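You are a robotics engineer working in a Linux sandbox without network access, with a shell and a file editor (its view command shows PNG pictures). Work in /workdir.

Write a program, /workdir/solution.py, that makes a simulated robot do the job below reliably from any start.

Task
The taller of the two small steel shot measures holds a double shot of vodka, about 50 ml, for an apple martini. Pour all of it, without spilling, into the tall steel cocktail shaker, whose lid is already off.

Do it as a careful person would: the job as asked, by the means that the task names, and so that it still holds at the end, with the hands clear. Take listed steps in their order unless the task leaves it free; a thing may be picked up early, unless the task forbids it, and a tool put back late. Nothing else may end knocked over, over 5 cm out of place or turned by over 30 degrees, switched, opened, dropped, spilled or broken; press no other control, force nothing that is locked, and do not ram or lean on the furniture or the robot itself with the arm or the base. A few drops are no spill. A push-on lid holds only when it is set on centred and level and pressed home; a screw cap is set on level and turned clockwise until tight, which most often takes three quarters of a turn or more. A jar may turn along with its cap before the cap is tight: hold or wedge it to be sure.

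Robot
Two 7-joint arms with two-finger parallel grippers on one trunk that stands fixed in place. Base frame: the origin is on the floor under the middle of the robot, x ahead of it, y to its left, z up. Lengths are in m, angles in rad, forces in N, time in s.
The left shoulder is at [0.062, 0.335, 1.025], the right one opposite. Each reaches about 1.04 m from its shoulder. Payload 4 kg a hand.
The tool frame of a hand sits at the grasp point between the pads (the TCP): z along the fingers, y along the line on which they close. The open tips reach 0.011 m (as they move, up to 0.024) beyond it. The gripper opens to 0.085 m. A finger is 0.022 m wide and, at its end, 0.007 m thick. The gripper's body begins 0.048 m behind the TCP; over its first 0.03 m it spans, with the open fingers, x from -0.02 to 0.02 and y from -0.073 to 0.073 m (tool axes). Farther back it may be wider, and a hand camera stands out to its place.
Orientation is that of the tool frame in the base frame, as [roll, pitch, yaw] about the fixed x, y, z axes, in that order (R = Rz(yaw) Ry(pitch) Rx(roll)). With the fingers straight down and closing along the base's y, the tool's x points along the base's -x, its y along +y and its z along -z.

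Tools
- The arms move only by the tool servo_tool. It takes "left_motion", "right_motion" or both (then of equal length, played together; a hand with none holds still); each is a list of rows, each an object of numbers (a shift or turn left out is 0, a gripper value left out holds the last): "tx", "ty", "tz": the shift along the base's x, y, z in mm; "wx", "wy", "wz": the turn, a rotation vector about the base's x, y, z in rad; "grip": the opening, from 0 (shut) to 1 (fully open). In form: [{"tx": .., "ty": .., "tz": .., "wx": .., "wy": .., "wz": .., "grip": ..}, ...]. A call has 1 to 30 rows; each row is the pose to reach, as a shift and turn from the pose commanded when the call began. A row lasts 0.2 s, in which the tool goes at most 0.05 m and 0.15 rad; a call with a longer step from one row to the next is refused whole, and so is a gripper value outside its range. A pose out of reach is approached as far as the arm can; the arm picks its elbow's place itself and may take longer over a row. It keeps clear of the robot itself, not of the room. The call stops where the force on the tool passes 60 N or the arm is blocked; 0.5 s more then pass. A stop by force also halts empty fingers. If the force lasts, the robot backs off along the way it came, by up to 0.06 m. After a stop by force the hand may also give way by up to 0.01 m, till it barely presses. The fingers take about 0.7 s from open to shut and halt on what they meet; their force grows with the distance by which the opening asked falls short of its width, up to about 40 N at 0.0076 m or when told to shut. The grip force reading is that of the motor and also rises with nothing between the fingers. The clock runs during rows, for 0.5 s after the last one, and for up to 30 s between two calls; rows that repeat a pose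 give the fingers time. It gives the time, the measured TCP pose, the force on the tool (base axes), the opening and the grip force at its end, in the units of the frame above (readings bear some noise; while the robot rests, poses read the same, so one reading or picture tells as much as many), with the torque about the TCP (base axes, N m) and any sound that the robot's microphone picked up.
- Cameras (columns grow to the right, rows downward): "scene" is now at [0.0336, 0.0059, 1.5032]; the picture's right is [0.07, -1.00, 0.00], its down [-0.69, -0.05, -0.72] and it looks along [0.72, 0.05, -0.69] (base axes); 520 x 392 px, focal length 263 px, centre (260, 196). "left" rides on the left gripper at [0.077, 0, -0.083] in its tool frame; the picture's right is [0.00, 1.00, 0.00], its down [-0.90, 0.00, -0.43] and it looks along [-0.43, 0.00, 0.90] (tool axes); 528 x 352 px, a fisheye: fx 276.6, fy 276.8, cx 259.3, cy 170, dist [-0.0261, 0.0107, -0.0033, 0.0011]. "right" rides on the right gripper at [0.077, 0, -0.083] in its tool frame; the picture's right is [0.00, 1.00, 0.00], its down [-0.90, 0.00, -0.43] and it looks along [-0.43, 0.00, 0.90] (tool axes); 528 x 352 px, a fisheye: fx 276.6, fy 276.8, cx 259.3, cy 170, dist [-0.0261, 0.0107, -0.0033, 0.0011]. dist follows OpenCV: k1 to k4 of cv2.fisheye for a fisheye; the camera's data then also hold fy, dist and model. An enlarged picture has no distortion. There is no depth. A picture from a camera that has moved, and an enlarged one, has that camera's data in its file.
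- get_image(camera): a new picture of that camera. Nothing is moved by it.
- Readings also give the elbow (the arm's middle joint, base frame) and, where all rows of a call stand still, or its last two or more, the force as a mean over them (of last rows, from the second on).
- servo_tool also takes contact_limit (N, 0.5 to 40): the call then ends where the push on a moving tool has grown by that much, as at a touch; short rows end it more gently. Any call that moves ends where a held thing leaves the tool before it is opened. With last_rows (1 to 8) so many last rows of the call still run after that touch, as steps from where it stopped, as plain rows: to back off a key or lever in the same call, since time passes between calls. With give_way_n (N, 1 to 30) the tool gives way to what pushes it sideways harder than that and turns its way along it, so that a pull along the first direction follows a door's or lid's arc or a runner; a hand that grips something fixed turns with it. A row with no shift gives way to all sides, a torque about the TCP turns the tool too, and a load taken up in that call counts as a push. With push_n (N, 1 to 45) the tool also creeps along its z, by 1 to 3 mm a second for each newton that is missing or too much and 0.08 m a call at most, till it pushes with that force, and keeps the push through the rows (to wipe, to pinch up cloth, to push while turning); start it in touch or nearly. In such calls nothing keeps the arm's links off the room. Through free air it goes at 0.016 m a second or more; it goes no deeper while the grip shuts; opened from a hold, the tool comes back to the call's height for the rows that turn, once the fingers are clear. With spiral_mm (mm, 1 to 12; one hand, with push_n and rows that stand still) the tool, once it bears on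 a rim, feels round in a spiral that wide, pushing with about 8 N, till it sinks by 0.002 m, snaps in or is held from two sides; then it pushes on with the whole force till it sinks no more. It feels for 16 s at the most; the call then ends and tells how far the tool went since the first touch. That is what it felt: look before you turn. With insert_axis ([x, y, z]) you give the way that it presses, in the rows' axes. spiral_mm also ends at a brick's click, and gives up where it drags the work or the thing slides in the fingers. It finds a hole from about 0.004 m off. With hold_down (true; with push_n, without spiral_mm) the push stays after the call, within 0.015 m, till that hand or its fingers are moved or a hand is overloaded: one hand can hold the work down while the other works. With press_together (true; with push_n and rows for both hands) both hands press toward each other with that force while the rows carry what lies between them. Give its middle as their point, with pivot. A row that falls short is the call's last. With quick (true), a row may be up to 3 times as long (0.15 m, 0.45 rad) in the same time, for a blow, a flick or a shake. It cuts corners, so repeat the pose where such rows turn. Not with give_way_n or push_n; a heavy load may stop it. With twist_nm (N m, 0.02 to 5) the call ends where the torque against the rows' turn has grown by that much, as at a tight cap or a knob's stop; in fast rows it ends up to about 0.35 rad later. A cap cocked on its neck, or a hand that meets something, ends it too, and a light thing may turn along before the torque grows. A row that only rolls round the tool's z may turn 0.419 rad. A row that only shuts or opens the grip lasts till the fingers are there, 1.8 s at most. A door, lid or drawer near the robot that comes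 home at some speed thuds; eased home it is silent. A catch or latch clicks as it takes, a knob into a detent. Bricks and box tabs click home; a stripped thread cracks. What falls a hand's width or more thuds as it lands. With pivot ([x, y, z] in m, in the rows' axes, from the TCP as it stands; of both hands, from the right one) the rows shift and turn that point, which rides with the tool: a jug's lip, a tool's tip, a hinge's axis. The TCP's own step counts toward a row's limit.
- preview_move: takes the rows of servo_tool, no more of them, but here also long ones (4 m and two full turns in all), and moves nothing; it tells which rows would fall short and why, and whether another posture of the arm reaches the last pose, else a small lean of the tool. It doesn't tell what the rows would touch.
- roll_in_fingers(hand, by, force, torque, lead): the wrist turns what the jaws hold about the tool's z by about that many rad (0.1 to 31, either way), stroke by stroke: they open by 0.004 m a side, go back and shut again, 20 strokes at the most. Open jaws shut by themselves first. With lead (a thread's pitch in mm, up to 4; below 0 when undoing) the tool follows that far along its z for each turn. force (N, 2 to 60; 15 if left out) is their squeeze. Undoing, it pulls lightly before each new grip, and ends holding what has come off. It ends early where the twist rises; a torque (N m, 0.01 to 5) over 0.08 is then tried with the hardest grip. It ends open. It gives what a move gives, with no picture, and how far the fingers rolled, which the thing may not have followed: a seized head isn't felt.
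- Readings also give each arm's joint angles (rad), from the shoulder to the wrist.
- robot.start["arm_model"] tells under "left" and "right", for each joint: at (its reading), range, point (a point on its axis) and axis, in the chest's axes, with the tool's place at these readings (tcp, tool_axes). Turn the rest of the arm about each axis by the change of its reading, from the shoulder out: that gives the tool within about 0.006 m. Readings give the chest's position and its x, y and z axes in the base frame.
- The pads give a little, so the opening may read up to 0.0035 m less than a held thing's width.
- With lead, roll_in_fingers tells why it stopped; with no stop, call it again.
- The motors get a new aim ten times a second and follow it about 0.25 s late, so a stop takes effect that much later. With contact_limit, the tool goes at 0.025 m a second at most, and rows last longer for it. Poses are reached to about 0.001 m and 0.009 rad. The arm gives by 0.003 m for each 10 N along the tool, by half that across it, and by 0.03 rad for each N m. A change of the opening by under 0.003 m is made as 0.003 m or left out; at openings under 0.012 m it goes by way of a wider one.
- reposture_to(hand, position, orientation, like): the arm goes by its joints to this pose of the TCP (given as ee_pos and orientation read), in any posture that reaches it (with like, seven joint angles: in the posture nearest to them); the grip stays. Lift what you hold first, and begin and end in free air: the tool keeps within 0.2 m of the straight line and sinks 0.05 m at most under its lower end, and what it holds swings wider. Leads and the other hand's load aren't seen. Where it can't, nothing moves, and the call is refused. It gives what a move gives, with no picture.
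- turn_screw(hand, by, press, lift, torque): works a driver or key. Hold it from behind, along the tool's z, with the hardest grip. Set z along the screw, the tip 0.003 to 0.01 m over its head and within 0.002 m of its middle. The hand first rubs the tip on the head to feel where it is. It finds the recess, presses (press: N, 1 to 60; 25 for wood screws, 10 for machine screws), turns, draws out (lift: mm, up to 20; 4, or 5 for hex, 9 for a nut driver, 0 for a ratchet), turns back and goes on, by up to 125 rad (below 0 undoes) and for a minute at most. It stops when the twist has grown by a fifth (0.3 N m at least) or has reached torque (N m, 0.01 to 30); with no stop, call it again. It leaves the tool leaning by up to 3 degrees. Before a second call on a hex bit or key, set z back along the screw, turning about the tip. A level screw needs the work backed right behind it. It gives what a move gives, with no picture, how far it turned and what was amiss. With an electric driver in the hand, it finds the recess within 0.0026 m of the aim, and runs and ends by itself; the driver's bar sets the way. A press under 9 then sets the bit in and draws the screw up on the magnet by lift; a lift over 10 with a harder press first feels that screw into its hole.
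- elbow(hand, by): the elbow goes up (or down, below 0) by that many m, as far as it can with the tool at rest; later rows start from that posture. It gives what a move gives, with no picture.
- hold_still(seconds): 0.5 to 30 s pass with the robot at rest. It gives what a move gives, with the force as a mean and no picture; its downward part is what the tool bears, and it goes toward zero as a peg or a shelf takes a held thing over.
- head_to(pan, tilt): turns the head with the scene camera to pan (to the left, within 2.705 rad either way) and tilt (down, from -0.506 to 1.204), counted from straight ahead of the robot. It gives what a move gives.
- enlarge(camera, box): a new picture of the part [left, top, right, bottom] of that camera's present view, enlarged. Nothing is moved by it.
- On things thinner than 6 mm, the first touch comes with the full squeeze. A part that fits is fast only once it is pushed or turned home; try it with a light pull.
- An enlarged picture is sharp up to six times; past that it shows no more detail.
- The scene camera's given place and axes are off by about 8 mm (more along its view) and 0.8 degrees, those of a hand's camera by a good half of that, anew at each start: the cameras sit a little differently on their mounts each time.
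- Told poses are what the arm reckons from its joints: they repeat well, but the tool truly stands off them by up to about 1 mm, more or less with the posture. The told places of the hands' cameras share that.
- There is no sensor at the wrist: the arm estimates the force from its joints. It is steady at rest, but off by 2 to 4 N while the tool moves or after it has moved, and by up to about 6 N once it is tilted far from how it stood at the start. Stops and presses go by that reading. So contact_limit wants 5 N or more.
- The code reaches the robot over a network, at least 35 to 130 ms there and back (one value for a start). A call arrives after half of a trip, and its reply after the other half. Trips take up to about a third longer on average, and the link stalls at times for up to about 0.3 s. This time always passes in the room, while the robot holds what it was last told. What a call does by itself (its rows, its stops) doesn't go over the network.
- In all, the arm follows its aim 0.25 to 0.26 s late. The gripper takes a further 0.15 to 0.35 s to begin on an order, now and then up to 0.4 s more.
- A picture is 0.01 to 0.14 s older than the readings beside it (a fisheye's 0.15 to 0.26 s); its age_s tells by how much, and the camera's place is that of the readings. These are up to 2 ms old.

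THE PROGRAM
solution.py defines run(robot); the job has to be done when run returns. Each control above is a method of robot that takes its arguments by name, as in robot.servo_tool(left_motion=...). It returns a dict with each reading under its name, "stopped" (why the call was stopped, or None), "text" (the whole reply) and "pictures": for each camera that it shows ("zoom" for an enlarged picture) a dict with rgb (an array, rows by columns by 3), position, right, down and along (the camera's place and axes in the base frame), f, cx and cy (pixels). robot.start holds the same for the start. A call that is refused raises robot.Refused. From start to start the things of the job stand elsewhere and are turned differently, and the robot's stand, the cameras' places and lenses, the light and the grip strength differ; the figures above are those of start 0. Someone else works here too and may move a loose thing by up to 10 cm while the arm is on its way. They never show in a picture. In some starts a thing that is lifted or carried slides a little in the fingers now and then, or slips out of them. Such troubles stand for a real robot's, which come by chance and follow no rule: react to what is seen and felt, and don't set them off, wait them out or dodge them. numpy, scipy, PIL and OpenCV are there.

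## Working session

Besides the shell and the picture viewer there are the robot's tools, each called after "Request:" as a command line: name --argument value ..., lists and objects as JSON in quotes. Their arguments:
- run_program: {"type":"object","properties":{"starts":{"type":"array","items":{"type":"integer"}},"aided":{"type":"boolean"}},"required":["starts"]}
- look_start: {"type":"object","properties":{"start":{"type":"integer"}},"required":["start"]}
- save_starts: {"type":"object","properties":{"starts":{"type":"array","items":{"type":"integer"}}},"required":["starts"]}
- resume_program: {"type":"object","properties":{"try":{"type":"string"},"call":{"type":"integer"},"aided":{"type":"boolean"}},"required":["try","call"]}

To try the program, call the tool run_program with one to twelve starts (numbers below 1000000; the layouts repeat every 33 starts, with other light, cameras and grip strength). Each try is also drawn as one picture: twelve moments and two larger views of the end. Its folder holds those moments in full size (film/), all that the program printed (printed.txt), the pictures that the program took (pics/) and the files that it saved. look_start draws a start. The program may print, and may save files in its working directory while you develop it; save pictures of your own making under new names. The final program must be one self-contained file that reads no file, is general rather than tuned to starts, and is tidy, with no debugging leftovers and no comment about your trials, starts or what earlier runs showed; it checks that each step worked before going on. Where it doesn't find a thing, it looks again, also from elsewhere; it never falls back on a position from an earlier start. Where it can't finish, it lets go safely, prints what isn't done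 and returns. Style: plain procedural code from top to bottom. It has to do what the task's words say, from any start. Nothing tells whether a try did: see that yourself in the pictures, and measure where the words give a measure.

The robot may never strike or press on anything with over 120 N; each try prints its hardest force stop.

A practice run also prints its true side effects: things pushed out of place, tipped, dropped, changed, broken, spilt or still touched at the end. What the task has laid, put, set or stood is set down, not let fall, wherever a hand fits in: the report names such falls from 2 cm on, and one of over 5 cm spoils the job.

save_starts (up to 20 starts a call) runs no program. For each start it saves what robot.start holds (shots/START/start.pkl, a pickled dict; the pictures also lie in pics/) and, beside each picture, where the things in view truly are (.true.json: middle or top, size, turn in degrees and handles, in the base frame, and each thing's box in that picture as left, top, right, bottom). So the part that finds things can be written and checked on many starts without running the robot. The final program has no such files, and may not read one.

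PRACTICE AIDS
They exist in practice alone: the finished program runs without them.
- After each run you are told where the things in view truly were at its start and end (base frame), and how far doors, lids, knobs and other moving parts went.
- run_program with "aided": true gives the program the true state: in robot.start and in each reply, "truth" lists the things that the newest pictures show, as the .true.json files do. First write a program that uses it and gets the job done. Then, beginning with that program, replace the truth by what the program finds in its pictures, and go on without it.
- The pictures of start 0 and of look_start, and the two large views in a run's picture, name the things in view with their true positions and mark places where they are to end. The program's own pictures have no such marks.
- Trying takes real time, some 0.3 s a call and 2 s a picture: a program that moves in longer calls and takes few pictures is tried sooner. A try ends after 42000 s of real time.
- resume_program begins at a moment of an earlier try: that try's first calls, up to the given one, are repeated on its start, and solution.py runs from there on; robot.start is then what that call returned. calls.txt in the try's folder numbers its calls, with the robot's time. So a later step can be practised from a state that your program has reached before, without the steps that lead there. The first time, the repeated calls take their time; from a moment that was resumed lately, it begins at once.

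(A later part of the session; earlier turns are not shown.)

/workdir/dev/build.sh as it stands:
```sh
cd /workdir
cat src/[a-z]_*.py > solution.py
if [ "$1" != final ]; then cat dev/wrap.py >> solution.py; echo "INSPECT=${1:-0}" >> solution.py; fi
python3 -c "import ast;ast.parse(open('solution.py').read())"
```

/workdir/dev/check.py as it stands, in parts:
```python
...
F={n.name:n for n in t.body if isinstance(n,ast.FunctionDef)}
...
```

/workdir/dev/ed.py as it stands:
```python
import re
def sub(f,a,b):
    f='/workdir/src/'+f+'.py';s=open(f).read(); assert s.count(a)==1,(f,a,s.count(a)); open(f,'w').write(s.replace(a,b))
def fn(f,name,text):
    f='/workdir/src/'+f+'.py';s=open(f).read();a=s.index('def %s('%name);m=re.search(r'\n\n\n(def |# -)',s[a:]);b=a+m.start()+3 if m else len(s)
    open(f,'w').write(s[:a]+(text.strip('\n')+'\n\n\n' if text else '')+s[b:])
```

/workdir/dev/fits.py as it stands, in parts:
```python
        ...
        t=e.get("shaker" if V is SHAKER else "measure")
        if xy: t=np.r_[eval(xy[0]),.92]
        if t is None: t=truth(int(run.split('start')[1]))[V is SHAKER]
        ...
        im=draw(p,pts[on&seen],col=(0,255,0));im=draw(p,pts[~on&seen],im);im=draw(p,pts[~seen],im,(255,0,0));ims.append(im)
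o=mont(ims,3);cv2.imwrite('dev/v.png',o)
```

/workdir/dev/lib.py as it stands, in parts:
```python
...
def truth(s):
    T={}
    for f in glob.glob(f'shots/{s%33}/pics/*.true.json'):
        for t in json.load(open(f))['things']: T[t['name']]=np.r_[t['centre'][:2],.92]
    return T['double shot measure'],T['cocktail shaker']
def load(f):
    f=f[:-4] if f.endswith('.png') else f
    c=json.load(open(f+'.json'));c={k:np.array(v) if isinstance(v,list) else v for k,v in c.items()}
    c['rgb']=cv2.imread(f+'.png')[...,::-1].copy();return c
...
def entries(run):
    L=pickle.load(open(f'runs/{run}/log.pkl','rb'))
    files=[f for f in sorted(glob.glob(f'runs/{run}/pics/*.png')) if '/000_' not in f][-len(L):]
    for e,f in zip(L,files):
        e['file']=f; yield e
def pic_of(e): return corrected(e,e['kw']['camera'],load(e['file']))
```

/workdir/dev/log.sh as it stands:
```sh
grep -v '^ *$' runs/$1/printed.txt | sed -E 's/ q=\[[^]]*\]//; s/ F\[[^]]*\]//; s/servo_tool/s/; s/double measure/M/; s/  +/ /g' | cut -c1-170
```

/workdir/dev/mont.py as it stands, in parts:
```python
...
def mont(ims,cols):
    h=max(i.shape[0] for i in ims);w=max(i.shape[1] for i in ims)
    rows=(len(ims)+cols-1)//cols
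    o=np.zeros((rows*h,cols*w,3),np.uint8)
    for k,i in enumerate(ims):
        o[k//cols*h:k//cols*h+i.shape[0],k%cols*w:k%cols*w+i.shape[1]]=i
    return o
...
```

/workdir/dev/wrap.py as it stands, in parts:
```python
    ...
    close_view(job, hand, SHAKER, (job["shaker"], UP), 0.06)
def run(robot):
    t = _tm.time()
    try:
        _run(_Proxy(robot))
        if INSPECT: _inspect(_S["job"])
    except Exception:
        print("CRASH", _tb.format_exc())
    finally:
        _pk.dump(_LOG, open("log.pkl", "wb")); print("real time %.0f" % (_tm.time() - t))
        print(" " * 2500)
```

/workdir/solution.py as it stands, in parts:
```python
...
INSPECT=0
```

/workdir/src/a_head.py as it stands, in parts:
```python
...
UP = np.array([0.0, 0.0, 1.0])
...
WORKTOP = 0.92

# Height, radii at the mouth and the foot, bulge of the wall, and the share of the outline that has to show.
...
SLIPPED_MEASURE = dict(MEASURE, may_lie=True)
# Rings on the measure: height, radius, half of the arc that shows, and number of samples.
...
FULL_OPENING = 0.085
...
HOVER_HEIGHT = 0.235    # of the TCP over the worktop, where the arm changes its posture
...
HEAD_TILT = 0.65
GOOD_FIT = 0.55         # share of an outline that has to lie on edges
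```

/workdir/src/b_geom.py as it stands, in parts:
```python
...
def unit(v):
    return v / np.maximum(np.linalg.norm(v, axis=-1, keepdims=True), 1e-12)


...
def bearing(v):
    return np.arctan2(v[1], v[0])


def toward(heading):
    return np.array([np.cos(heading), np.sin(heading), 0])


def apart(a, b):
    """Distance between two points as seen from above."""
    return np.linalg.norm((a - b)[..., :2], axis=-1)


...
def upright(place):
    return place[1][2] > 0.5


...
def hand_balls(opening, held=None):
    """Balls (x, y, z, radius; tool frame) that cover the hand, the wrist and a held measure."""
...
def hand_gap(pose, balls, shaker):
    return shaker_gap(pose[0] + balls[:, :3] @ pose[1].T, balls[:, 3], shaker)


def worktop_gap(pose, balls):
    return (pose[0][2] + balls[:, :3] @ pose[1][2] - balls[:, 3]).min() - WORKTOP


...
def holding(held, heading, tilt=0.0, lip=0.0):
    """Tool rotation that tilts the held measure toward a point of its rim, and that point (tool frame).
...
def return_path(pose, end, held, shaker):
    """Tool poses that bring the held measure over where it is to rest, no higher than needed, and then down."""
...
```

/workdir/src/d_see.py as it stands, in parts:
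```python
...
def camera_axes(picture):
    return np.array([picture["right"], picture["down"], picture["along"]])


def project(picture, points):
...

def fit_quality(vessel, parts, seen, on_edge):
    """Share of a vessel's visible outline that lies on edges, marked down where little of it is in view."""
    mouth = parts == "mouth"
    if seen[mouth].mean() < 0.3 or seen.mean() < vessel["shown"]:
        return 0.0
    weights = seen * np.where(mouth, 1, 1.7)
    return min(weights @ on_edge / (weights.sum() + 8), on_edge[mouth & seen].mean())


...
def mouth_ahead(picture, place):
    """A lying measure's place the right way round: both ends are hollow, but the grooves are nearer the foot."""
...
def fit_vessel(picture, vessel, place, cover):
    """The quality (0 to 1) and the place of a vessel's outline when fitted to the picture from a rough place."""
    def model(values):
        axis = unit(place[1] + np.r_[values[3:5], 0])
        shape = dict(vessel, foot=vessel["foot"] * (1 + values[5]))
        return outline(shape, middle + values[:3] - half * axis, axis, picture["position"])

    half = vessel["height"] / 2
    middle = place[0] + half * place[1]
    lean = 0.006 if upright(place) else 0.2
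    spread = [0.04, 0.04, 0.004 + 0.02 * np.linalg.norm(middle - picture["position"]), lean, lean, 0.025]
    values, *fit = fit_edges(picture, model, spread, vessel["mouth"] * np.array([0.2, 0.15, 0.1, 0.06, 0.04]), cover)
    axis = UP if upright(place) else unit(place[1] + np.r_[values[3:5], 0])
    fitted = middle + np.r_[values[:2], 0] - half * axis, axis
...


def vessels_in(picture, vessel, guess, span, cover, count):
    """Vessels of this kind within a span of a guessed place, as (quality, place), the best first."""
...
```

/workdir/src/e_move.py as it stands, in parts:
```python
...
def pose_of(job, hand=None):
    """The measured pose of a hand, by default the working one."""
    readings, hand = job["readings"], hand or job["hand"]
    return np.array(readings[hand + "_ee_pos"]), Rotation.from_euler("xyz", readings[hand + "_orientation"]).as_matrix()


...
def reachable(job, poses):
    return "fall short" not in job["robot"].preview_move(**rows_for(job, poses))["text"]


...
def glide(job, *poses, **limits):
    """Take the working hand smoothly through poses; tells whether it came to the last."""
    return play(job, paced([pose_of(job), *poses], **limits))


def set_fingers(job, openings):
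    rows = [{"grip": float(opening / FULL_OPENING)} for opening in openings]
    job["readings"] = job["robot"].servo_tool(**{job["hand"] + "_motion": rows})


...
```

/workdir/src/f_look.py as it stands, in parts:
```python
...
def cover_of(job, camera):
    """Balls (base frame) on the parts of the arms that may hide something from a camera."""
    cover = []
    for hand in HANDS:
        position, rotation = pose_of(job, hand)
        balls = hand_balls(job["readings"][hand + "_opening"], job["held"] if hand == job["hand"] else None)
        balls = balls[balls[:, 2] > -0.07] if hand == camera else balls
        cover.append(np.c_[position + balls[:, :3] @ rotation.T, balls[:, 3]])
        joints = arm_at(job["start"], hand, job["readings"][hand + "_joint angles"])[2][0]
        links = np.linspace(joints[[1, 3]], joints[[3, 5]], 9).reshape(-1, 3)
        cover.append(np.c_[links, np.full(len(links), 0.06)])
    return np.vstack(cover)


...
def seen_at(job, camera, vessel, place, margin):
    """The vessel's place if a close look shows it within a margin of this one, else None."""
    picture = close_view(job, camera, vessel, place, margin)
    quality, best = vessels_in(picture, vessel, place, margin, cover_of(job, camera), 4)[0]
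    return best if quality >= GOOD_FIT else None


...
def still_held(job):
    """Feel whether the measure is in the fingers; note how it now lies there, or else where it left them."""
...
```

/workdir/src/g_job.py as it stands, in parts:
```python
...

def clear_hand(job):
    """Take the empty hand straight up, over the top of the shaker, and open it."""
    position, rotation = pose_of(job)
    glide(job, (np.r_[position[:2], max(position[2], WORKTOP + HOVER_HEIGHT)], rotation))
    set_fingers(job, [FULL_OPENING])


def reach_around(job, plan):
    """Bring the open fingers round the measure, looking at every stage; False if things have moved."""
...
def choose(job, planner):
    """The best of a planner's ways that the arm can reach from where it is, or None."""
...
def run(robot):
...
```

View /workdir/dev/v.png

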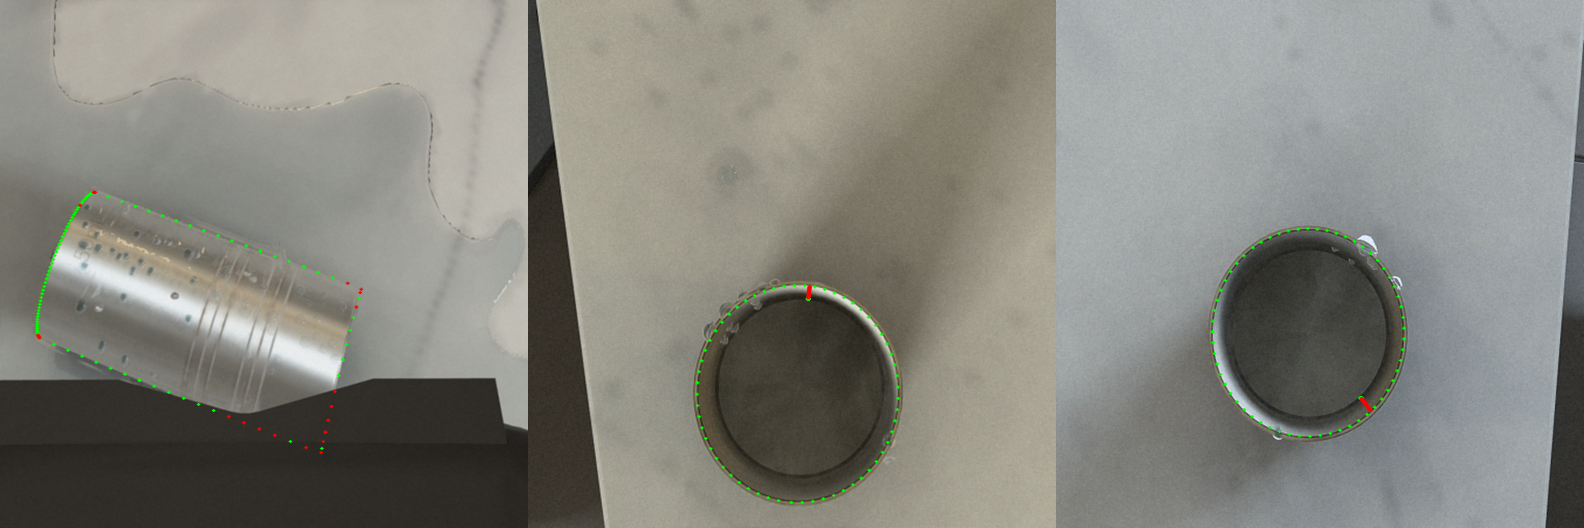

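```bash
cd /workdir; cat > /tmp/e.py <<'E'
exec(open('/workdir/dev/ed.py').read())
fn('d_see','fit_quality','''
def fit_quality(vessel, pixels, parts, seen, on_edge):
    """Share of a vessel's visible outline that lies on edges, marked down where little of it is in view."""
    mouth = parts == "mouth"
    steps = np.linalg.norm(np.diff(pixels, axis=0), axis=1)
    lengths = np.minimum(np.r_[steps, np.inf], np.r_[np.inf, steps])
    weights = seen * lengths / lengths.sum()
    if seen[mouth].mean() < 0.3 or weights.sum() < vessel["shown"]:
        return 0.0
    return min(weights @ on_edge / (weights.sum() + 0.05), on_edge[mouth & seen].mean())
''')
sub('d_see','''    axis = UP if upright(place) else unit(place[1] + np.r_[values[3:5], 0])
    fitted = middle + np.r_[values[:2], 0] - half * axis, axis
    return fit_quality(vessel, *fit), fitted if upright(place) else mouth_ahead(picture, fitted)
''','''    quality = fit_quality(vessel, project(picture, model(values)[0]), *fit) * (abs(values[2]) < 3 * spread[2])
    axis = UP if upright(place) else unit(place[1] + np.r_[values[3:5], 0])
    fitted = middle + np.r_[values[:2], 0] - half * axis, axis
    return quality, fitted if upright(place) else mouth_ahead(picture, fitted)
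''')
sub('f_look','balls[:, 2] > -0.07]','balls[:, 2] > -0.08]')
fn('g_job','clear_hand','''
def clear_hand(job):
    """Take the empty hand up over the top of the shaker, then a little back for a better view, and open it."""
    position, rotation = pose_of(job)
    above = np.r_[position[:2], max(position[2], WORKTOP + HOVER_HEIGHT)]
    glide(job, (above, rotation), (above - 0.06 * rotation[:, 2] * [1, 1, 0], rotation))
    set_fingers(job, [FULL_OPENING])
''')
E
python3 /tmp/e.py; bash dev/build.sh 0; python3 dev/check.py; export OMP_NUM_THREADS=1
python3 dev/fits.py L 018_start4:48:.66,.02 018_start4:49:.63,.0 018_start4:50:.66,.02 018_start4:91:.66,.02 019_start3:34:.563,.074 019_start4:50 019_start11:55 019_start22:57
cat > dev/t6.py <<'E'
exec(open('/workdir/dev/lib.py').read())
# quality of true and false fits on every enlarged picture of earlier runs, for each kind of vessel
from multiprocessing import Pool
st=pickle.load(open('shots/0/start.pkl','rb'))
def one(run):
    out=[];m,sh=truth(int(run.split('start')[1]));moved=False
    for e in entries(run):
        moved|=e['held'] is not None
        if e['name']!='enlarge' or 'seen_at' not in e['stage']: continue
        p=pic_of(e);cam=e['kw']['camera'];cov=cover_of(dict(e,start=st),cam)
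        for V,t in ((SLIPPED_MEASURE,m),(SHAKER,sh)):
            T=e['truth'].get('cocktail shaker' if V is SHAKER else 'double shot measure')
            if T: t=np.r_[T['centre'][:2],.92]
            aim=p['position']+p['along']*(.92+V['height']/2-p['position'][2])/p['along'][2];aim[2]=.92
            r=vessels_in(p,V,(aim,UP),.035,cov,4)
            ok=[q for q,x in r if apart(x[0]+x[1]*V['height']/2,t)<.045];bad=[(q,upright(x)) for q,x in r if apart(x[0]+x[1]*V['height']/2,t)>=.045]
            if apart(aim,t)<.045 and (V is SHAKER or e['held'] is None): out.append(('T',V['name'][0],round(float(max(ok+[0])),2),run[:3]+':'+run[9:]+':%d'%e['n'],cam[0]))
            if bad: out.append(('F',V['name'][0],round(float(max(bad)[0]),2),run[:3]+':'+run[9:]+':%d'%e['n'],cam[0]+('u' if max(bad)[1] else 'l')))
    return out
with Pool(2) as P: R=sum(P.map(one,sys.argv[1:]),[])
for k in 'ds':
    T=sorted(r[2:] for r in R if r[:2]==('T',k));F=sorted(r[2:] for r in R if r[:2]==('F',k))
    print(k,'true',len(T),np.median([t[0] for t in T]),T[:9]);print(k,'false',len(F),F[-9:])
E
python3 dev/t6.py $(cd runs; ls -d 011* 018* 019*)
```

```text
unused []
018_start4:48:.66,.02 /059_right.png 4.8s [(0.4, [810.1, -209.0], -124), (0.4, [955.3, -162.6], 52), (0.39, [969.5, -200.6], 'up')]
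018_start4:49:.63,.0 s/060_zoom.png 0.7s [(0.7, [638.3, 8.0], -9), (0.45, [601.7, 22.2], -92), (0.32, [606.2, 33.8], -91)]
018_start4:50:.66,.02 /061_scene.png 4.3s [(0.79, [633.2, 8.3], 172), (0.69, [910.1, 67.7], 92), (0.63, [703.0, 309.8], 'up')]
018_start4:91:.66,.02 /107_right.png 4.9s [(0.77, [680.0, 293.3], -50), (0.68, [595.6, -230.8], -46), (0.51, [744.6, -294.3], 'up')]
019_start3:34:.563,.074 s/042_zoom.png 0.8s [(0.2, [581.8, 120.7], 'up'), (0.18, [614.2, 77.1], 'up'), (0.15, [588.6, 103.2], 'up')]
019_start4:50 s/062_zoom.png 0.9s [(0.91, [601.4, 69.2], 'up'), (0.91, [601.4, 69.2], 'up'), (0.31, [619.6, 56.9], -54)]
019_start11:55 s/068_zoom.png 1.2s [(0.93, [377.3, -318.8], 'up'), (0.53, [392.9, -304.2], 43), (0.44, [389.1, -305.6], 'up')]
019_start22:57 s/068_zoom.png 1.2s [(0.9, [389.2, -364.6], 'up'), (0.45, [411.9, -360.0], 15), (0.4, [403.5, -378.2], 130)]
d true 30 0.93 [(0.0, '011:8:50', 'r'), (0.0, '018:3:19', 'r'), (0.0, '019:3:19', 'r'), (0.86, '018:1:19', 'r'), (0.86, '019:9:19', 'l'), (0.87, '011:2:25', 'r'), (0.88, '011:8:48', 'r'), (0.88, '018:1:18', 'r'), (0.89, '018:2:19', 'r')]
d false 308 [(0.47, '011:8:48', 'rl'), (0.48, '018:3:21', 'rl'), (0.48, '018:4:92', 'rl'), (0.48, '019:3:21', 'rl'), (0.5, '018:4:87', 'lu'), (0.51, '018:1:15', 'rl'), (0.51, '018:4:85', 'lu'), (0.51, '018:4:86', 'lu'), (0.55, '011:2:25', 'rl')]
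s true 6 0.77 [(0.0, '019:6:5', 's'), (0.73, '019:10:5', 's'), (0.77, '019:10:20', 's'), (0.77, '019:10:7', 's'), (0.77, '019:6:22', 's'), (0.77, '019:6:7', 's')]
s false 309 [(0.38, '018:0:16', 'ru'), (0.38, '018:2:18', 'ru'), (0.4, '011:0:16', 'ru'), (0.4, '018:3:19', 'ru'), (0.42, '019:3:19', 'ru'), (0.43, '011:8:50', 'ru'), (0.44, '019:11:20', 'ru'), (0.5, '018:4:86', 'lu'), (0.52, '011:8:18', 'su')]
```

```bash
cd /workdir; python3 - <<'E'
s=open('dev/t6.py').read()
s=s.replace("aim=p['position']+p['along']*(.92+V['height']/2-p['position'][2])/p['along'][2]","ray=np.array([(p['rgb'].shape[1]/2-p['cx'])/p['f'],(p['rgb'].shape[0]/2-p['cy'])/p['f'],1])@camera_axes(p);aim=p['position']+ray*(.92+V['height']*.6-p['position'][2])/ray[2]")
open('dev/t6.py','w').write(s)
E
export OMP_NUM_THREADS=1; python3 dev/t6.py $(cd runs; ls -d 011* 018* 019*)
```

```text
d true 123 0.94 [(0.08, '019:6:56', 'r'), (0.12, '019:9:54', 'l'), (0.22, '019:3:34', 'r'), (0.29, '018:1:53', 'r'), (0.55, '019:10:37', 'l'), (0.68, '011:2:10', 's'), (0.68, '018:4:51', 's'), (0.72, '011:2:5', 's'), (0.72, '018:2:5', 's')]
d false 292 [(0.55, '018:5:112', 'll'), (0.56, '011:8:25', 'sl'), (0.58, '018:4:86', 'll'), (0.6, '011:8:26', 'sl'), (0.61, '011:8:18', 'sl'), (0.61, '018:5:16', 'sl'), (0.62, '018:4:77', 'lu'), (0.64, '018:4:73', 'sl'), (0.75, '018:4:66', 'sl')]
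s true 83 0.79 [(0.0, '011:0:30', 's'), (0.0, '011:2:48', 's'), (0.0, '011:2:68', 's'), (0.0, '011:2:77', 's'), (0.0, '011:2:87', 's'), (0.0, '011:7:30', 's'), (0.1, '011:2:57', 's'), (0.56, '011:8:48', 'r'), (0.62, '018:3:19', 'r')]
s false 303 [(0.37, '018:5:16', 'su'), (0.38, '018:4:96', 'ru'), (0.4, '011:2:86', 'ru'), (0.4, '018:4:85', 'lu'), (0.4, '018:5:112', 'lu'), (0.4, '019:22:7', 'su'), (0.42, '018:5:12', 'su'), (0.43, '018:4:87', 'lu'), (0.48, '018:4:86', 'lu')]
```

```bash
cd /workdir; python3 - <<'E'
s=open('dev/fits.py').read()
s=s.replace("        if xy: t=np.r_[eval(xy[0]),.92]","        if xy==['c']:\n            ray=np.array([(p['rgb'].shape[1]/2-p['cx'])/p['f'],(p['rgb'].shape[0]/2-p['cy'])/p['f'],1])@camera_axes(p);t=p['position']+ray*(.92+V['height']*.6-p['position'][2])/ray[2]\n        elif xy: t=np.r_[eval(xy[0]),.92]").replace("o=mont(ims,3)","o=mont([cv2.resize(i,None,fx=.75,fy=.75) for i in ims],4)")
open('dev/fits.py','w').write(s)
E
export OMP_NUM_THREADS=1; python3 dev/fits.py L 019_start6:56:c 019_start9:54:c 018_start1:53:c 018_start4:66:c 018_start4:73:c 018_start4:77:c 018_start5:16:c 011_start8:18:c
```

```text
019_start6:56:c s/069_zoom.png 0.8s [(0.12, [710.1, -57.9], 'up'), (0.08, [709.4, -110.0], 'up'), (0.0, [681.7, -119.5], 'up')]
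019_start9:54:c s/067_zoom.png 0.9s [(0.12, [670.5, 168.2], 'up'), (0.03, [694.0, 190.4], 'up'), (0.01, [708.8, 139.6], 'up')]
018_start1:53:c s/065_zoom.png 1.0s [(0.29, [546.8, -376.9], 46), (0.21, [557.2, -403.6], 35), (0.13, [570.2, -370.8], 'up')]
018_start4:66:c s/079_zoom.png 0.6s [(0.75, [829.7, 784.5], -50), (0.58, [838.7, 754.6], 133), (0.5, [818.6, 748.8], -137)]
018_start4:73:c s/086_zoom.png 0.6s [(0.64, [814.6, 772.3], -52), (0.63, [828.3, 746.1], 131), (0.51, [787.7, 751.2], -51)]
018_start4:77:c s/090_zoom.png 1.1s [(0.62, [751.7, 330.6], 'up'), (0.62, [751.8, 330.6], 'up'), (0.45, [782.4, 322.0], -46)]
018_start5:16:c s/018_zoom.png 0.6s [(0.61, [1045.3, 65.6], -88), (0.58, [1023.5, 20.8], -90), (0.47, [1057.5, 21.3], -88)]
011_start8:18:c s/020_zoom.png 0.6s [(0.61, [769.3, 780.4], 135), (0.56, [793.4, 804.9], 135), (0.45, [740.4, 778.6], 'up')]
```

View /workdir/dev/v.png

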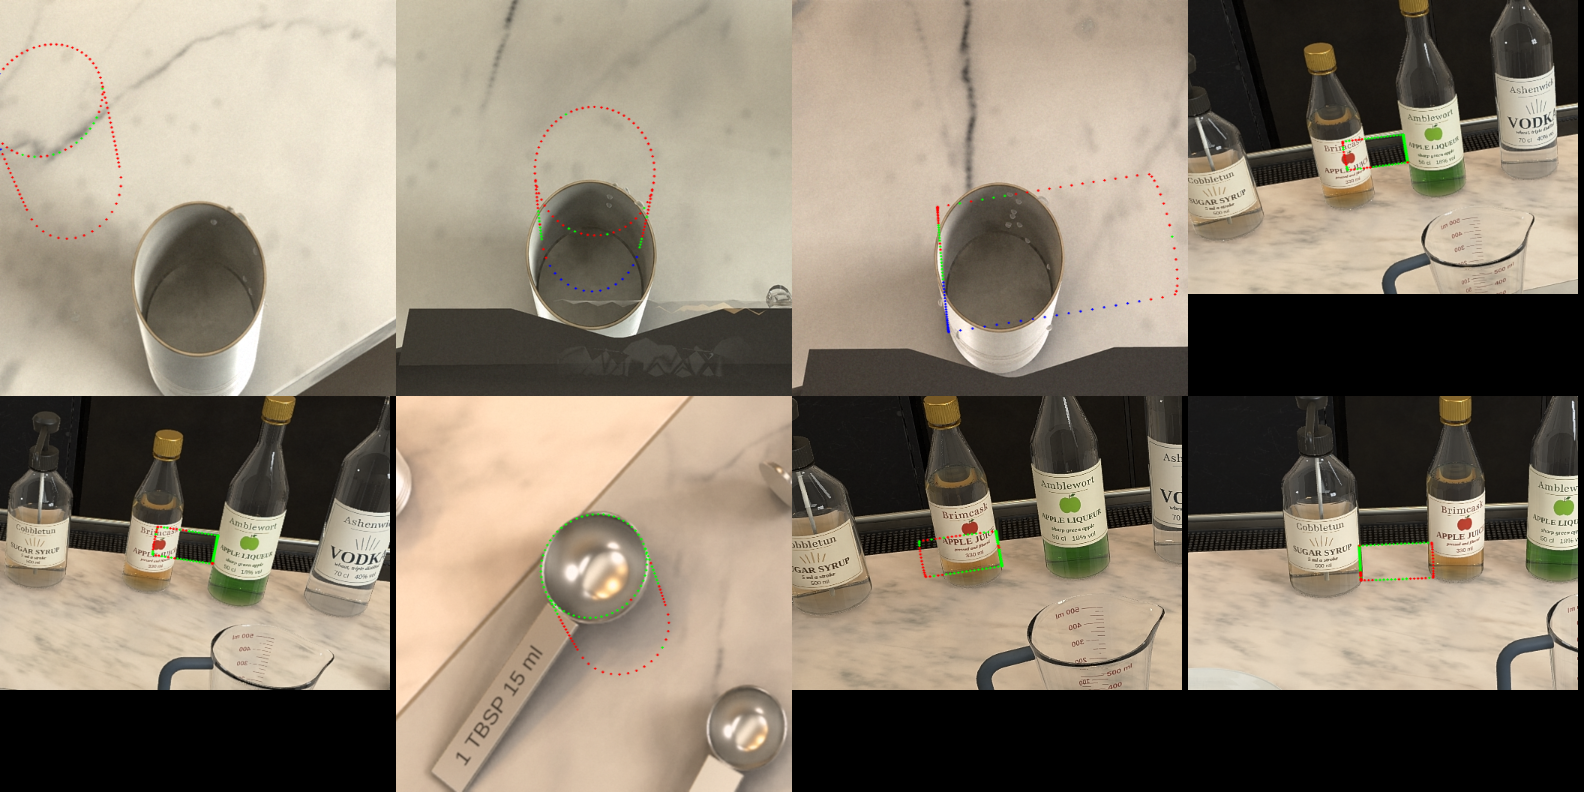

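```bash
cd /workdir; cat > /tmp/e.py <<'E'
exec(open('/workdir/dev/ed.py').read())
sub('d_see','''    return min(weights @ on_edge / (weights.sum() + 0.05), on_edge[mouth & seen].mean())''','''    weakest = min(on_edge[seen & (parts == part)].mean() for part in set(parts) if weights[parts == part].sum() > 0.06)
    return min(weights @ on_edge / (weights.sum() + 0.05), on_edge[mouth & seen].mean(), weakest + 0.3)''')
E
python3 /tmp/e.py; bash dev/build.sh 0; python3 dev/check.py; export OMP_NUM_THREADS=1; sed -i 's/T\[:9\]/T[:13]/' dev/t6.py; python3 dev/t6.py $(cd runs; ls -d 011* 018* 019*)
```

```text
unused []
d true 123 0.94 [(0.08, '019:6:56', 'r'), (0.12, '019:9:54', 'l'), (0.22, '019:3:34', 'r'), (0.29, '018:1:53', 'r'), (0.42, '019:6:5', 's'), (0.55, '019:10:37', 'l'), (0.68, '011:2:10', 's'), (0.68, '018:4:51', 's'), (0.72, '011:2:5', 's'), (0.72, '018:2:5', 's'), (0.75, '011:8:5', 's'), (0.8, '019:9:5', 's'), (0.83, '019:11:6', 's')]
d false 292 [(0.54, '018:4:79', 'll'), (0.55, '011:8:26', 'sl'), (0.55, '011:8:50', 'rl'), (0.55, '018:5:112', 'll'), (0.55, '018:5:16', 'sl'), (0.56, '011:8:18', 'sl'), (0.58, '018:4:86', 'll'), (0.64, '018:4:73', 'sl'), (0.68, '018:4:66', 'sl')]
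s true 83 0.79 [(0.0, '011:0:30', 's'), (0.0, '011:2:48', 's'), (0.0, '011:2:68', 's'), (0.0, '011:2:77', 's'), (0.0, '011:2:87', 's'), (0.0, '011:7:30', 's'), (0.1, '011:2:57', 's'), (0.47, '019:5:36', 'r'), (0.47, '019:6:40', 'r'), (0.56, '011:8:48', 'r'), (0.59, '011:2:62', 'r'), (0.59, '011:2:80', 'r'), (0.61, '019:6:36', 'r')]
s false 303 [(0.37, '018:5:110', 'lu'), (0.37, '018:5:16', 'su'), (0.38, '018:4:96', 'ru'), (0.4, '011:2:86', 'ru'), (0.4, '018:4:85', 'lu'), (0.4, '018:5:112', 'lu'), (0.42, '018:5:12', 'su'), (0.43, '018:4:87', 'lu'), (0.48, '018:4:86', 'lu')]
```

```bash
cd /workdir; cat > /tmp/e.py <<'E'
exec(open('/workdir/dev/ed.py').read())
fn('d_see','fit_quality','''
def fit_quality(vessel, rims, pixels, parts, seen, on_edge):
    """Share of a vessel's visible outline that lies on edges, but no more than that of each of the given rims."""
    steps = np.linalg.norm(np.diff(pixels, axis=0), axis=1)
    lengths = np.minimum(np.r_[steps, np.inf], np.r_[np.inf, steps])
    weights = seen * lengths / lengths.sum()
    if min(seen[parts == rim].mean() for rim in rims) < 0.3 or weights.sum() < vessel["shown"]:
        return 0.0
    return min(weights @ on_edge / (weights.sum() + 0.05), *(on_edge[seen & (parts == rim)].mean() + 0.1 for rim in rims))
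''')
sub('d_see','''    quality = fit_quality(vessel, project(''','''    rims = ["mouth"] if upright(place) else ["mouth", "foot"]
    quality = fit_quality(vessel, rims, project(''')
sub('a_head','''# Height, radii at the mouth and the foot, bulge of the wall, and the share of the outline that has to show.
MEASURE = {"name": "double measure", "height": 0.076, "mouth": 0.0181, "foot": 0.0184, "belly": 0.0002, "shown": 0.6}
SHAKER = {"name": "shaker", "height": 0.135, "mouth": 0.0427, "foot": 0.0303, "belly": 0.0015, "shown": 0.2}
''','''# Height, radii at the mouth and the foot and bulge of the wall; then the share of the outline
# that has to be in view, and the share of that which has to lie on edges of the picture.
MEASURE = {"name": "double measure", "height": 0.076, "mouth": 0.0181, "foot": 0.0184, "belly": 0.0002,
           "shown": 0.6, "good fit": 0.65}
SHAKER = {"name": "shaker", "height": 0.135, "mouth": 0.0427, "foot": 0.0303, "belly": 0.0015,
          "shown": 0.2, "good fit": 0.55}
''')
sub('a_head','GOOD_FIT = 0.55         # share of an outline that has to lie on edges\n','')
sub('f_look','GOOD_FIT','vessel["good fit"]')
s=open('dev/wrap.py').read()
s=s.replace('def run(robot):\n    t = _tm','''_put_back = put_back
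def put_back(job):
    if INSPECT != 2 or _S.get("dropped") or job["vodka"] != "in the shaker": return _put_back(job)
    _S["dropped"] = True; rng = np.random.default_rng(); way = choose(job, return_plans); held = job["held"]
    for _ in range(40):
        spot = job["home"] + rng.uniform(0, .6) * (job["shaker"] - job["home"]) + 0.07 * toward(bearing(job["home"]))
        if apart(spot, job["shaker"]) < .15: continue
        lip = rng.uniform(-np.pi, np.pi); R = holding(held, way["heading"], np.radians(36), lip)[0]; b = hand_balls(0.06, held)
        end = (spot - R @ held[0], R); end = (end[0] - (worktop_gap(end, b) - .001) * UP, R)
        path = return_path(pose_of(job), end, held, job["shaker"])
        if hand_gap(end, b, job["shaker"]) > .02 and reachable(job, path):
            glide(job, *path); set_fingers(job, [.045, .06]); print("TEST DROP lip %.0f" % np.degrees(lip)); still_held(job); return
    return _put_back(job)
def run(robot):
    t = _tm''').replace('if INSPECT: _inspect','if INSPECT == 1: _inspect')
open('dev/wrap.py','w').write(s)
E
python3 /tmp/e.py; bash dev/build.sh 2; python3 dev/check.py; export OMP_NUM_THREADS=1; sed -i 's/T\[:13\]/T[:10]/; s/F\[-9:\]/F[-4:]/' dev/t6.py; python3 dev/t6.py $(cd runs; ls -d 011* 018* 019*)
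```

```text
unused []
d true 123 0.94 [(0.11, '019:6:56', 'r'), (0.18, '019:9:54', 'l'), (0.19, '018:1:53', 'r'), (0.21, '019:3:34', 'r'), (0.24, '019:10:37', 'l'), (0.72, '011:2:10', 's'), (0.72, '011:2:5', 's'), (0.72, '018:2:5', 's'), (0.72, '019:6:5', 's'), (0.75, '011:8:5', 's')]
d false 292 [(0.55, '011:8:50', 'rl'), (0.56, '011:8:18', 'sl'), (0.62, '018:4:77', 'lu'), (0.63, '018:4:73', 'sl')]
s true 83 0.79 [(0.0, '011:0:30', 's'), (0.0, '011:2:48', 's'), (0.0, '011:2:68', 's'), (0.0, '011:2:77', 's'), (0.0, '011:2:87', 's'), (0.0, '011:7:30', 's'), (0.1, '011:2:57', 's'), (0.56, '011:8:48', 'r'), (0.62, '018:3:19', 'r'), (0.66, '019:6:17', 'r')]
s false 303 [(0.4, '019:22:7', 'su'), (0.42, '018:5:12', 'su'), (0.43, '018:4:87', 'lu'), (0.48, '018:4:86', 'lu')]
```

Request:
run_program --starts '[12,13,14,15,16,27]' --aided true

```text
start 12: the program ran to its end; ended at 93 s after 52 calls; force stops 0; side effects: none; picture: runs/020_start12/film.png
truly, at the start (base frame, m): double shot measure middle [0.72, -0.022, 0.958], turned -118.0 degrees; cocktail shaker middle [0.931, -0.016, 0.988], turned 173.0 degrees
truly, at the end (base frame, m): double shot measure middle [0.72, -0.023, 0.958], turned -119.0 degrees; cocktail shaker middle [0.931, -0.016, 0.988], turned 173.0 degrees; bar spoon middle [0.92, 0.198, 0.932], turned -50.0 degrees; measuring teaspoon middle [0.717, 0.343, 0.923], turned -36.0 degrees; lemon half middle [0.359, 0.751, 0.932], turned 95.0 degrees; side plate middle [0.392, 0.76, 0.93], turned -45.0 degrees

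start 13: the program ran to its end; ended at 173 s after 86 calls; force stops 0; side effects: none; picture: runs/020_start13/film.png
truly, at the start (base frame, m): double shot measure middle [0.536, -0.153, 0.958], turned 9.0 degrees; cocktail shaker middle [0.539, -0.73, 0.988], turned 124.0 degrees; lemon half middle [0.685, 0.327, 0.932], turned 50.0 degrees; side plate middle [0.715, 0.31, 0.93], turned -90.0 degrees; lemon half middle [0.715, 0.275, 0.932], turned -90.0 degrees; lemon half middle [0.745, 0.327, 0.932], turned -20.0 degrees
truly, at the end (base frame, m): double shot measure middle [0.536, -0.152, 0.958], turned 18.0 degrees; cocktail shaker middle [0.539, -0.73, 0.988], turned 124.0 degrees; measuring jug middle [0.72, -0.027, 0.974], turned -78.0 degrees; measuring teaspoon middle [0.649, -0.215, 0.923], turned -81.0 degrees; measuring tablespoon middle [0.732, -0.224, 0.925], turned -86.0 degrees; single shot measure middle [0.835, -0.225, 0.933], turned -100.0 degrees

start 14: the program ran to its end; ended at 304 s after 160 calls; force stops 0; side effects: none; picture: runs/020_start14/film.png
truly, at the start (base frame, m): double shot measure middle [0.555, 0.296, 0.958], turned -108.0 degrees; cocktail shaker middle [0.728, -0.028, 0.988], turned -170.0 degrees
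truly, at the end (base frame, m): double shot measure middle [0.552, 0.296, 0.958], turned -134.0 degrees; cocktail shaker middle [0.728, -0.028, 0.988], turned -170.0 degrees; measuring teaspoon middle [0.646, 0.343, 0.923], turned -36.0 degrees; measuring tablespoon middle [0.711, 0.395, 0.925], turned -41.0 degrees; measuring jug middle [0.564, 0.525, 0.974], turned -33.0 degrees; bar spoon middle [0.849, 0.198, 0.932], turned -50.0 degrees; single shot measure middle [0.785, 0.467, 0.933], turned -55.0 degrees

start 15: the program ran to its end; ended at 161 s after 97 calls; force stops 0; side effects: none; picture: runs/020_start15/film.png
truly, at the start (base frame, m): double shot measure middle [0.67, 0.148, 0.958], turned -88.0 degrees; cocktail shaker middle [0.878, -0.085, 0.988], turned -22.0 degrees
truly, at the end (base frame, m): double shot measure middle [0.669, 0.148, 0.958], turned -80.0 degrees; cocktail shaker middle [0.878, -0.085, 0.988], turned -22.0 degrees; measuring teaspoon middle [0.717, 0.272, 0.923], turned -36.0 degrees; measuring tablespoon middle [0.782, 0.324, 0.925], turned -41.0 degrees; bar spoon middle [0.92, 0.127, 0.932], turned -50.0 degrees; measuring jug middle [0.634, 0.455, 0.974], turned -33.0 degrees; single shot measure middle [0.856, 0.396, 0.933], turned -55.0 degrees

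start 16: the program ran to its end; ended at 331 s after 189 calls; force stops 0; side effects: none; picture: runs/020_start16/film.png
truly, at the start (base frame, m): double shot measure middle [0.61, 0.217, 0.958], turned 103.0 degrees; cocktail shaker middle [0.739, -0.153, 0.988], turned -129.0 degrees
truly, at the end (base frame, m): double shot measure middle [0.61, 0.218, 0.958], turned -32.0 degrees; cocktail shaker middle [0.739, -0.153, 0.988], turned -129.0 degrees; measuring teaspoon middle [0.645, 0.344, 0.923], turned -35.0 degrees; measuring tablespoon middle [0.711, 0.395, 0.925], turned -41.0 degrees; measuring jug middle [0.564, 0.525, 0.974], turned -33.0 degrees; bar spoon middle [0.849, 0.198, 0.932], turned -50.0 degrees; lemon half middle [0.288, 0.751, 0.932], turned 95.0 degrees; side plate middle [0.322, 0.76, 0.93], turned -45.0 degrees; lemon half middle [0.346, 0.736, 0.932], turned -45.0 degrees; lemon half middle [0.331, 0.793, 0.932], turned 25.0 degrees; single shot measure middle [0.785, 0.467, 0.933], turned -55.0 degrees

start 27: the program ran to its end; ended at 410 s after 157 calls; force stops 0; side effects: double measure tipped; picture: runs/020_start27/film.png
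truly, at the start (base frame, m): double shot measure middle [0.359, -0.365, 0.958], turned 104.0 degrees; cocktail shaker middle [0.591, -0.706, 0.988], turned 172.0 degrees; lemon half middle [0.685, 0.227, 0.932], turned 50.0 degrees; side plate middle [0.715, 0.21, 0.93], turned -90.0 degrees; lemon half middle [0.715, 0.176, 0.932], turned -90.0 degrees; lemon half middle [0.745, 0.227, 0.932], turned -20.0 degrees
truly, at the end (base frame, m): double shot measure middle [0.517, -0.54, 0.939], turned -176.0 degrees; cocktail shaker middle [0.591, -0.706, 0.988], turned 172.0 degrees; measuring teaspoon middle [0.649, -0.315, 0.923], turned -81.0 degrees; bar spoon middle [0.69, -0.561, 0.932], turned -95.0 degrees; measuring tablespoon middle [0.732, -0.324, 0.925], turned -86.0 degrees; single shot measure middle [0.835, -0.325, 0.933], turned -100.0 degrees; measuring jug middle [0.72, -0.127, 0.974], turned -78.0 degrees
```

```bash
cd /workdir; cat > dev/brief.sh <<'E'
grep -E "${2:-^(hover|choose|take_measure|TEST|The measure|Poured|Not done|CRASH|held_in|camera_offset None)|REFUSED|MOVED|left the tool|blocked}" runs/$1/printed.txt | sed -E 's/ q=\[[^]]*\]//; s/ F\[[^]]*\]//; s/servo_tool/s/; s/double (shot )?measure/M/; s/  +/ /g; s/[{}'"'"']//g; s/heading/h/' | cut -c1-${3:-130} | uniq -c | sed -E 's/^ +1 //; s/^ +//' | tr '\n' '|'; echo
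E
for s in 12 13 14 15 16 27; do echo == $s; bash dev/brief.sh 020_start$s; done
```

```text
== 12
hover right cost 6.25 head -33 pitch 20|take_measure True|choose h: 8, lip: -70 cost 5.1|2 choose h: -35, tilt: 0 cost 0.1|Poured: the vodka is in the shaker.|
== 13
hover right cost 4.81 head 64 pitch 20|take_measure True|choose h: 9, lip: 40 cost 2.7|choose h: 92, tilt: 0 cost 0.0|TEST DROP lip -83|The measure slipped out of the fingers.|MOVED M [0.632, -0.245, 0.96] [0.604, -0.236, 0.958] at call 43|hover right cost 1.32 head -61 pitch 20|take_measure True|choose h: -64, tilt: 0 cost 0.0|Poured: the vodka is in the shaker.|
== 14
hover right cost 4.50 head 90 pitch 20|take_measure True|choose h: 62, lip: 40 cost 2.9|choose h: 88, tilt: 0 cost 0.0|TEST DROP lip 74|The measure slipped out of the fingers.|hover left cost 0.08 head 159 pitch 110|take_measure True|#89 s[3] t=178.9 left [0.6312, 0.2756, 0.9803] open 0.0255 cup [14.9 2.1 38.5] tilt 90 stopped in row 3 (left hand): the held thi|The measure slipped out of the fingers.|hover left cost 0.15 head 161 pitch 110|take_measure False|hover left cost 0.14 head 161 pitch 110|take_measure True|choose h: 80, tilt: 0 cost 0.0|Poured: the vodka is in the shaker.|
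== 15
hover right cost 5.90 head 72 pitch 20|take_measure True|choose h: 29, lip: 55 cost 4.3|choose h: 87, tilt: 0 cost 0.0|TEST DROP lip -91|The measure slipped out of the fingers.|MOVED M [0.773, 0.149, 0.959] [0.743, 0.158, 0.958] at call 51|hover left cost 1.14 head 32 pitch 20|take_measure True|choose h: 43, tilt: 0 cost 0.0|Poured: the vodka is in the shaker.|
== 16
hover right cost 4.52 head 80 pitch 20|take_measure True|choose h: 51, lip: 40 cost 2.7|choose h: 93, tilt: 0 cost 0.0|TEST DROP lip -59|The measure slipped out of the fingers.|MOVED M [0.67, 0.261, 0.939] [0.659, 0.281, 0.938] at call 51|hover left cost 36.65 head -153 pitch 110|take_measure True|held_in NONE|choose h: 120, tilt: 90 cost 36.6|2 held_in NONE|hover left cost 0.09 head 120 pitch 110|MOVED M [0.648, 0.23, 0.938] [0.629, 0.18, 0.939] at call 107|take_measure False|hover right cost 0.08 head 77 pitch 45|take_measure True|held_in NONE|choose h: 9, tilt: 0 cost 0.1|#144 s[30] t=269.1 right [0.6201, 0.1845, 1.0079] open 0.0261 cup [-23.7 -7.5 66.5] tilt 90 stopped in row 12 (right hand): the h|The measure slipped out of the fingers.|hover right cost 0.19 head 81 pitch 45|take_measure True|held_in NONE|choose h: 21, tilt: 0 cost 0.1|2 held_in NONE|Poured: the vodka is in the shaker.|
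== 27
#10 reposture_to REFUSED it found no way there; nothing moved|hover right cost 5.84 head -77 pitch 32|take_measure True|choose h: -85, lip: -40 cost 3.6|choose h: -90, tilt: 0 cost 0.1|TEST DROP lip -156|The measure slipped out of the fingers.|hover right cost 0.08 head 94 pitch 125|take_measure False|hover right cost 0.08 head 94 pitch 125|take_measure False|hover right cost 0.08 head 95 pitch 125|take_measure False|hover right cost 0.08 head 95 pitch 125|take_measure False|hover right cost 0.08 head 95 pitch 125|take_measure False|hover right cost 0.08 head 95 pitch 125|take_measure False|hover right cost 0.08 head 95 pitch 125|take_measure False|hover right cost 0.08 head 95 pitch 125|take_measure False|hover right cost 0.08 head 95 pitch 125|take_measure False|hover right cost 0.08 head 95 pitch 125|take_measure False|hover right cost 0.08 head 95 pitch 125|take_measure False|Not done: the measure is not back in its place.|Poured: the vodka is in the shaker.|
```

```bash
cd /workdir; bash dev/log.sh 020_start27 | sed -n '/^TEST/,$p' | grep -v vessels_in | sed -n '1,26p' | cut -c1-150; echo; bash dev/log.sh 020_start27 | grep -B3 -A3 REFUSED; echo == 14;  bash dev/log.sh 020_start14 | awk '/#80 /,/#118 /' | cut -c1-130 | grep -v -E 'preview|shaker'; echo == 16; bash dev/log.sh 020_start16 | awk '/#96 /,/#110 /' | cut -c1-130 | grep -v -E 'preview|shaker'
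```

```text
TEST DROP lip -156
The measure slipped out of the fingers.
still_held False
 #44 hold_still[0] t=91.1 right [0.5088, -0.5437, 1.0004] open 0.0604 cup [-61. 6.2 -9.7] tilt 90 
 #45 s[9] t=93.4 right [0.5086, -0.4837, 1.1555] open 0.0604 cup [-216.8 43.4 35.1] tilt 90 
 #46 s[1] t=94.8 right [0.5086, -0.4839, 1.1555] open 0.0852 cup [-216.8 43.4 34.9] tilt 90 
seen_at right M None
seen_at right M None
seen_at scene M None
seen_at scene M None
seen_at scene M None
 #54 reposture_to[0] t=119.6 right [0.3994, -0.4424, 1.2408] open 0.0852 
 #55 reposture_to[0] t=124.1 right [0.051, -0.6868, 1.2409] open 0.0852 
seen_at scene M [ 0.5045 -0.5492] LYING 94 err [-12.5 -9.2]
seen_at scene shaker [ 0.5802 -0.7212] err [-10.8 -15.2]
 #60 reposture_to[0] t=147.8 right [0.3919, -0.462, 1.2409] open 0.0852 
 #61 reposture_to[0] t=152.8 right [0.5024, -0.5115, 1.1549] open 0.0852 cup [100.6 12.9 193.3] tilt 90 
 #62 preview every row is in reach
hover right cost 0.08 head 94 pitch 125
seen_at right M None
seen_at right M None
take_measure False
 #66 s[4] t=161.0 right [0.4996, -0.4766, 1.1552] open 0.0852 cup [ 72.4 13.3 213.6] tilt 90 
 #67 s[1] t=161.7 right [0.4997, -0.4767, 1.1551] open 0.0852 cup [ 72.2 13.2 213.6] tilt 90 
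seen_at right M [ 0.5174 -0.541 ] LYING 94 err [ 0.4 -1. ]
seen_at right shaker [ 0.5926 -0.7084] err [ 1.6 -2.4]

vessels_in #8 shaker [0.8, 0.8, 0.22]
seen_at scene shaker [ 0.5801 -0.7212] err [-10.9 -15.2]
 #9 reposture_to[0] t=32.8 right [0.4165, -0.3131, 1.2409] open 0.0852 cup [-113. 49.9 266. ] tilt 0 
 #10 reposture_to REFUSED it found no way there; nothing moved
 #11 reposture_to[0] t=35.2 right [0.4176, -0.3179, 1.2411] open 0.0852 cup [-111.7 44.2 267.1] tilt 0 
 #12 reposture_to[0] t=46.8 right [0.3389, -0.3225, 1.1544] open 0.0852 cup [-142.4 -10. 142.8] tilt 0 
 #13 preview every row is in reach
== 14
vessels_in #80 M [0.6, 0.6]
seen_at left M None
vessels_in #81 M [0.66, 0.66]
seen_at left M [0.6352 0.2735] LYING 159 err [ 1.2 -0.5]
 #82 s[3] t=170.2 left [0.6308, 0.2758, 0.9498] open 0.0465 cup [ 0.2 -0.6 11.4] tilt 90 
 #83 s[1] t=171.6 left [0.6308, 0.2758, 0.9498] open 0.0430 cup [ 0.2 -0.6 11.4] tilt 90 
 #84 s[1] t=172.9 left [0.6308, 0.2759, 0.9497] open 0.0403 cup [ 0.6 2.5 12.2] tilt 90 
 #85 s[1] t=174.2 left [0.6308, 0.2759, 0.9498] open 0.0374 cup [ 1.2 1.2 12.1] tilt 90 
 #86 s[1] t=175.5 left [0.6307, 0.2759, 0.9498] open 0.0364 cup [ 0.8 0.3 12.3] tilt 90 
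 #87 s[1] t=176.4 left [0.6307, 0.2759, 0.9498] open 0.0364 cup [ 0.8 0.3 12.3] tilt 90 
 #88 s[1] t=177.7 left [0.6307, 0.2759, 0.9498] open 0.0364 cup [ 0.8 0.3 12.3] tilt 90 
take_measure True
 #89 s[3] t=178.9 left [0.6312, 0.2756, 0.9803] open 0.0255 cup [14.9 2.1 38.5] tilt 90 stopped in row 3 (left hand): the held thi
The measure slipped out of the fingers.
still_held False
 #90 hold_still[0] t=180.5 left [0.6312, 0.2758, 0.9802] open 0.0269 cup [14.8 1.9 38.5] tilt 90 
 #91 s[8] t=182.8 left [0.6121, 0.2824, 1.1552] open 0.0269 cup [ 55. 2.2 210. ] tilt 90 
 #92 s[1] t=184.4 left [0.6121, 0.2827, 1.1551] open 0.0851 cup [ 54.9 1.9 209.9] tilt 90 
vessels_in #93 M [0.87, 0.39, 0.38]
seen_at left M [0.6325 0.2748] LYING 161 err [ 1.5 -3.2]
 #95 reposture_to[0] t=199.2 left [0.6099, 0.2825, 1.1553] open 0.0851 cup [ 53.2 2.5 210.7] tilt 90 
hover left cost 0.15 head 161 pitch 110
vessels_in #97 M [0.87, 0.86, 0.41]
seen_at left M [0.6317 0.2752] LYING 161 err [ 0.7 -2.8]
 #99 s[5] t=202.5 left [0.6096, 0.2832, 1.0896] open 0.0851 cup [ 31.2 1.6 149. ] tilt 90 
vessels_in #100 M [0.86, 0.85, 0.37]
seen_at left M [0.6326 0.2755] LYING 161 err [ 1.6 -2.5]
 #103 s[5] t=206.2 left [0.6099, 0.2837, 1.0105] open 0.0851 cup [ 4.3 1.9 74.6] tilt 90 
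vessels_in #104 M [0.38, 0.36, 0.35]
seen_at left M None
vessels_in #105 M [0.54, 0.54, 0.4]
vessels_in #106 M [0.6, 0.6, 0.37]
seen_at left M None
vessels_in #107 M [0.66, 0.66, 0.32]
seen_at left M [0.6333 0.2763] LYING 160 err [ 2.3 -1.7]
 #110 s[5] t=217.6 left [0.6275, 0.2783, 0.9491] open 0.0851 cup [ 0.2 0.8 10.7] tilt 90 
vessels_in #111 M [0.6, 0.54, 0.37]
seen_at left M None
vessels_in #112 M [0.56, 0.46, 0.44]
vessels_in #113 M [0.39, 0.33, 0.22]
seen_at left M None
vessels_in #114 M [0.41, 0.41, 0.37]
seen_at left M None
vessels_in #115 M [0.35, 0.34, 0.23]
seen_at left M None
take_measure False
 #116 s[9] t=229.6 left [0.6082, 0.2844, 1.1562] open 0.0851 cup [ 52.1 0.7 212.2] tilt 90 
 #117 s[1] t=230.4 left [0.6083, 0.2847, 1.1549] open 0.0851 cup [ 51.2 0.4 211.1] tilt 90 
vessels_in #118 M [0.89, 0.88, 0.43]
== 16
 #96 s[1] t=176.9 left [0.6474, 0.2307, 1.0428] open 0.0853 cup [34.6 2.1 98.9] tilt 90 
vessels_in #97 M [0.92, 0.9, 0.41]
seen_at left M [0.649 0.2313] LYING 120 err [1. 1.3]
 #100 reposture_to[0] t=191.3 left [0.4115, 0.2664, 1.2405] open 0.0853 
 #101 reposture_to[0] t=192.2 left [0.4136, 0.277, 1.2406] open 0.0853 
 #102 reposture_to[0] t=198.9 left [0.6376, 0.2526, 1.1545] open 0.0853 cup [ 50.7 -2.3 211.9] tilt 90 
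hover left cost 0.09 head 120 pitch 110
vessels_in #104 M [0.92, 0.92, 0.36]
seen_at left M [0.6465 0.2307] LYING 120 err [-1.5 0.7]
 #105 s[5] t=201.8 left [0.6342, 0.2505, 1.0903] open 0.0853 cup [ 28.9 1.8 151.5] tilt 90 
vessels_in #106 M [0.91, 0.91, 0.31]
seen_at left M [0.6472 0.2308] LYING 120 err [-0.8 0.8]
 MOVED double shot measure [0.648, 0.23, 0.938] [0.629, 0.18, 0.939] at call 107
 #107 s[5] t=204.5 left [0.6355, 0.252, 1.0103] open 0.0853 cup [-31.4 -41.2 87.3] tilt 90 
vessels_in #108 M [0.95, 0.4, 0.36]
seen_at left M [0.6323 0.1996] LYING -162 err [ 3.3 19.6]
take_measure False
 #109 s[8] t=207.8 left [0.625, 0.2695, 1.1556] open 0.0853 cup [ -0.9 -40.8 230.8] tilt 90 
 #110 s[1] t=208.6 left [0.6251, 0.2694, 1.1556] open 0.0853 cup [ -0.8 -40.9 230.8] tilt 90 
```

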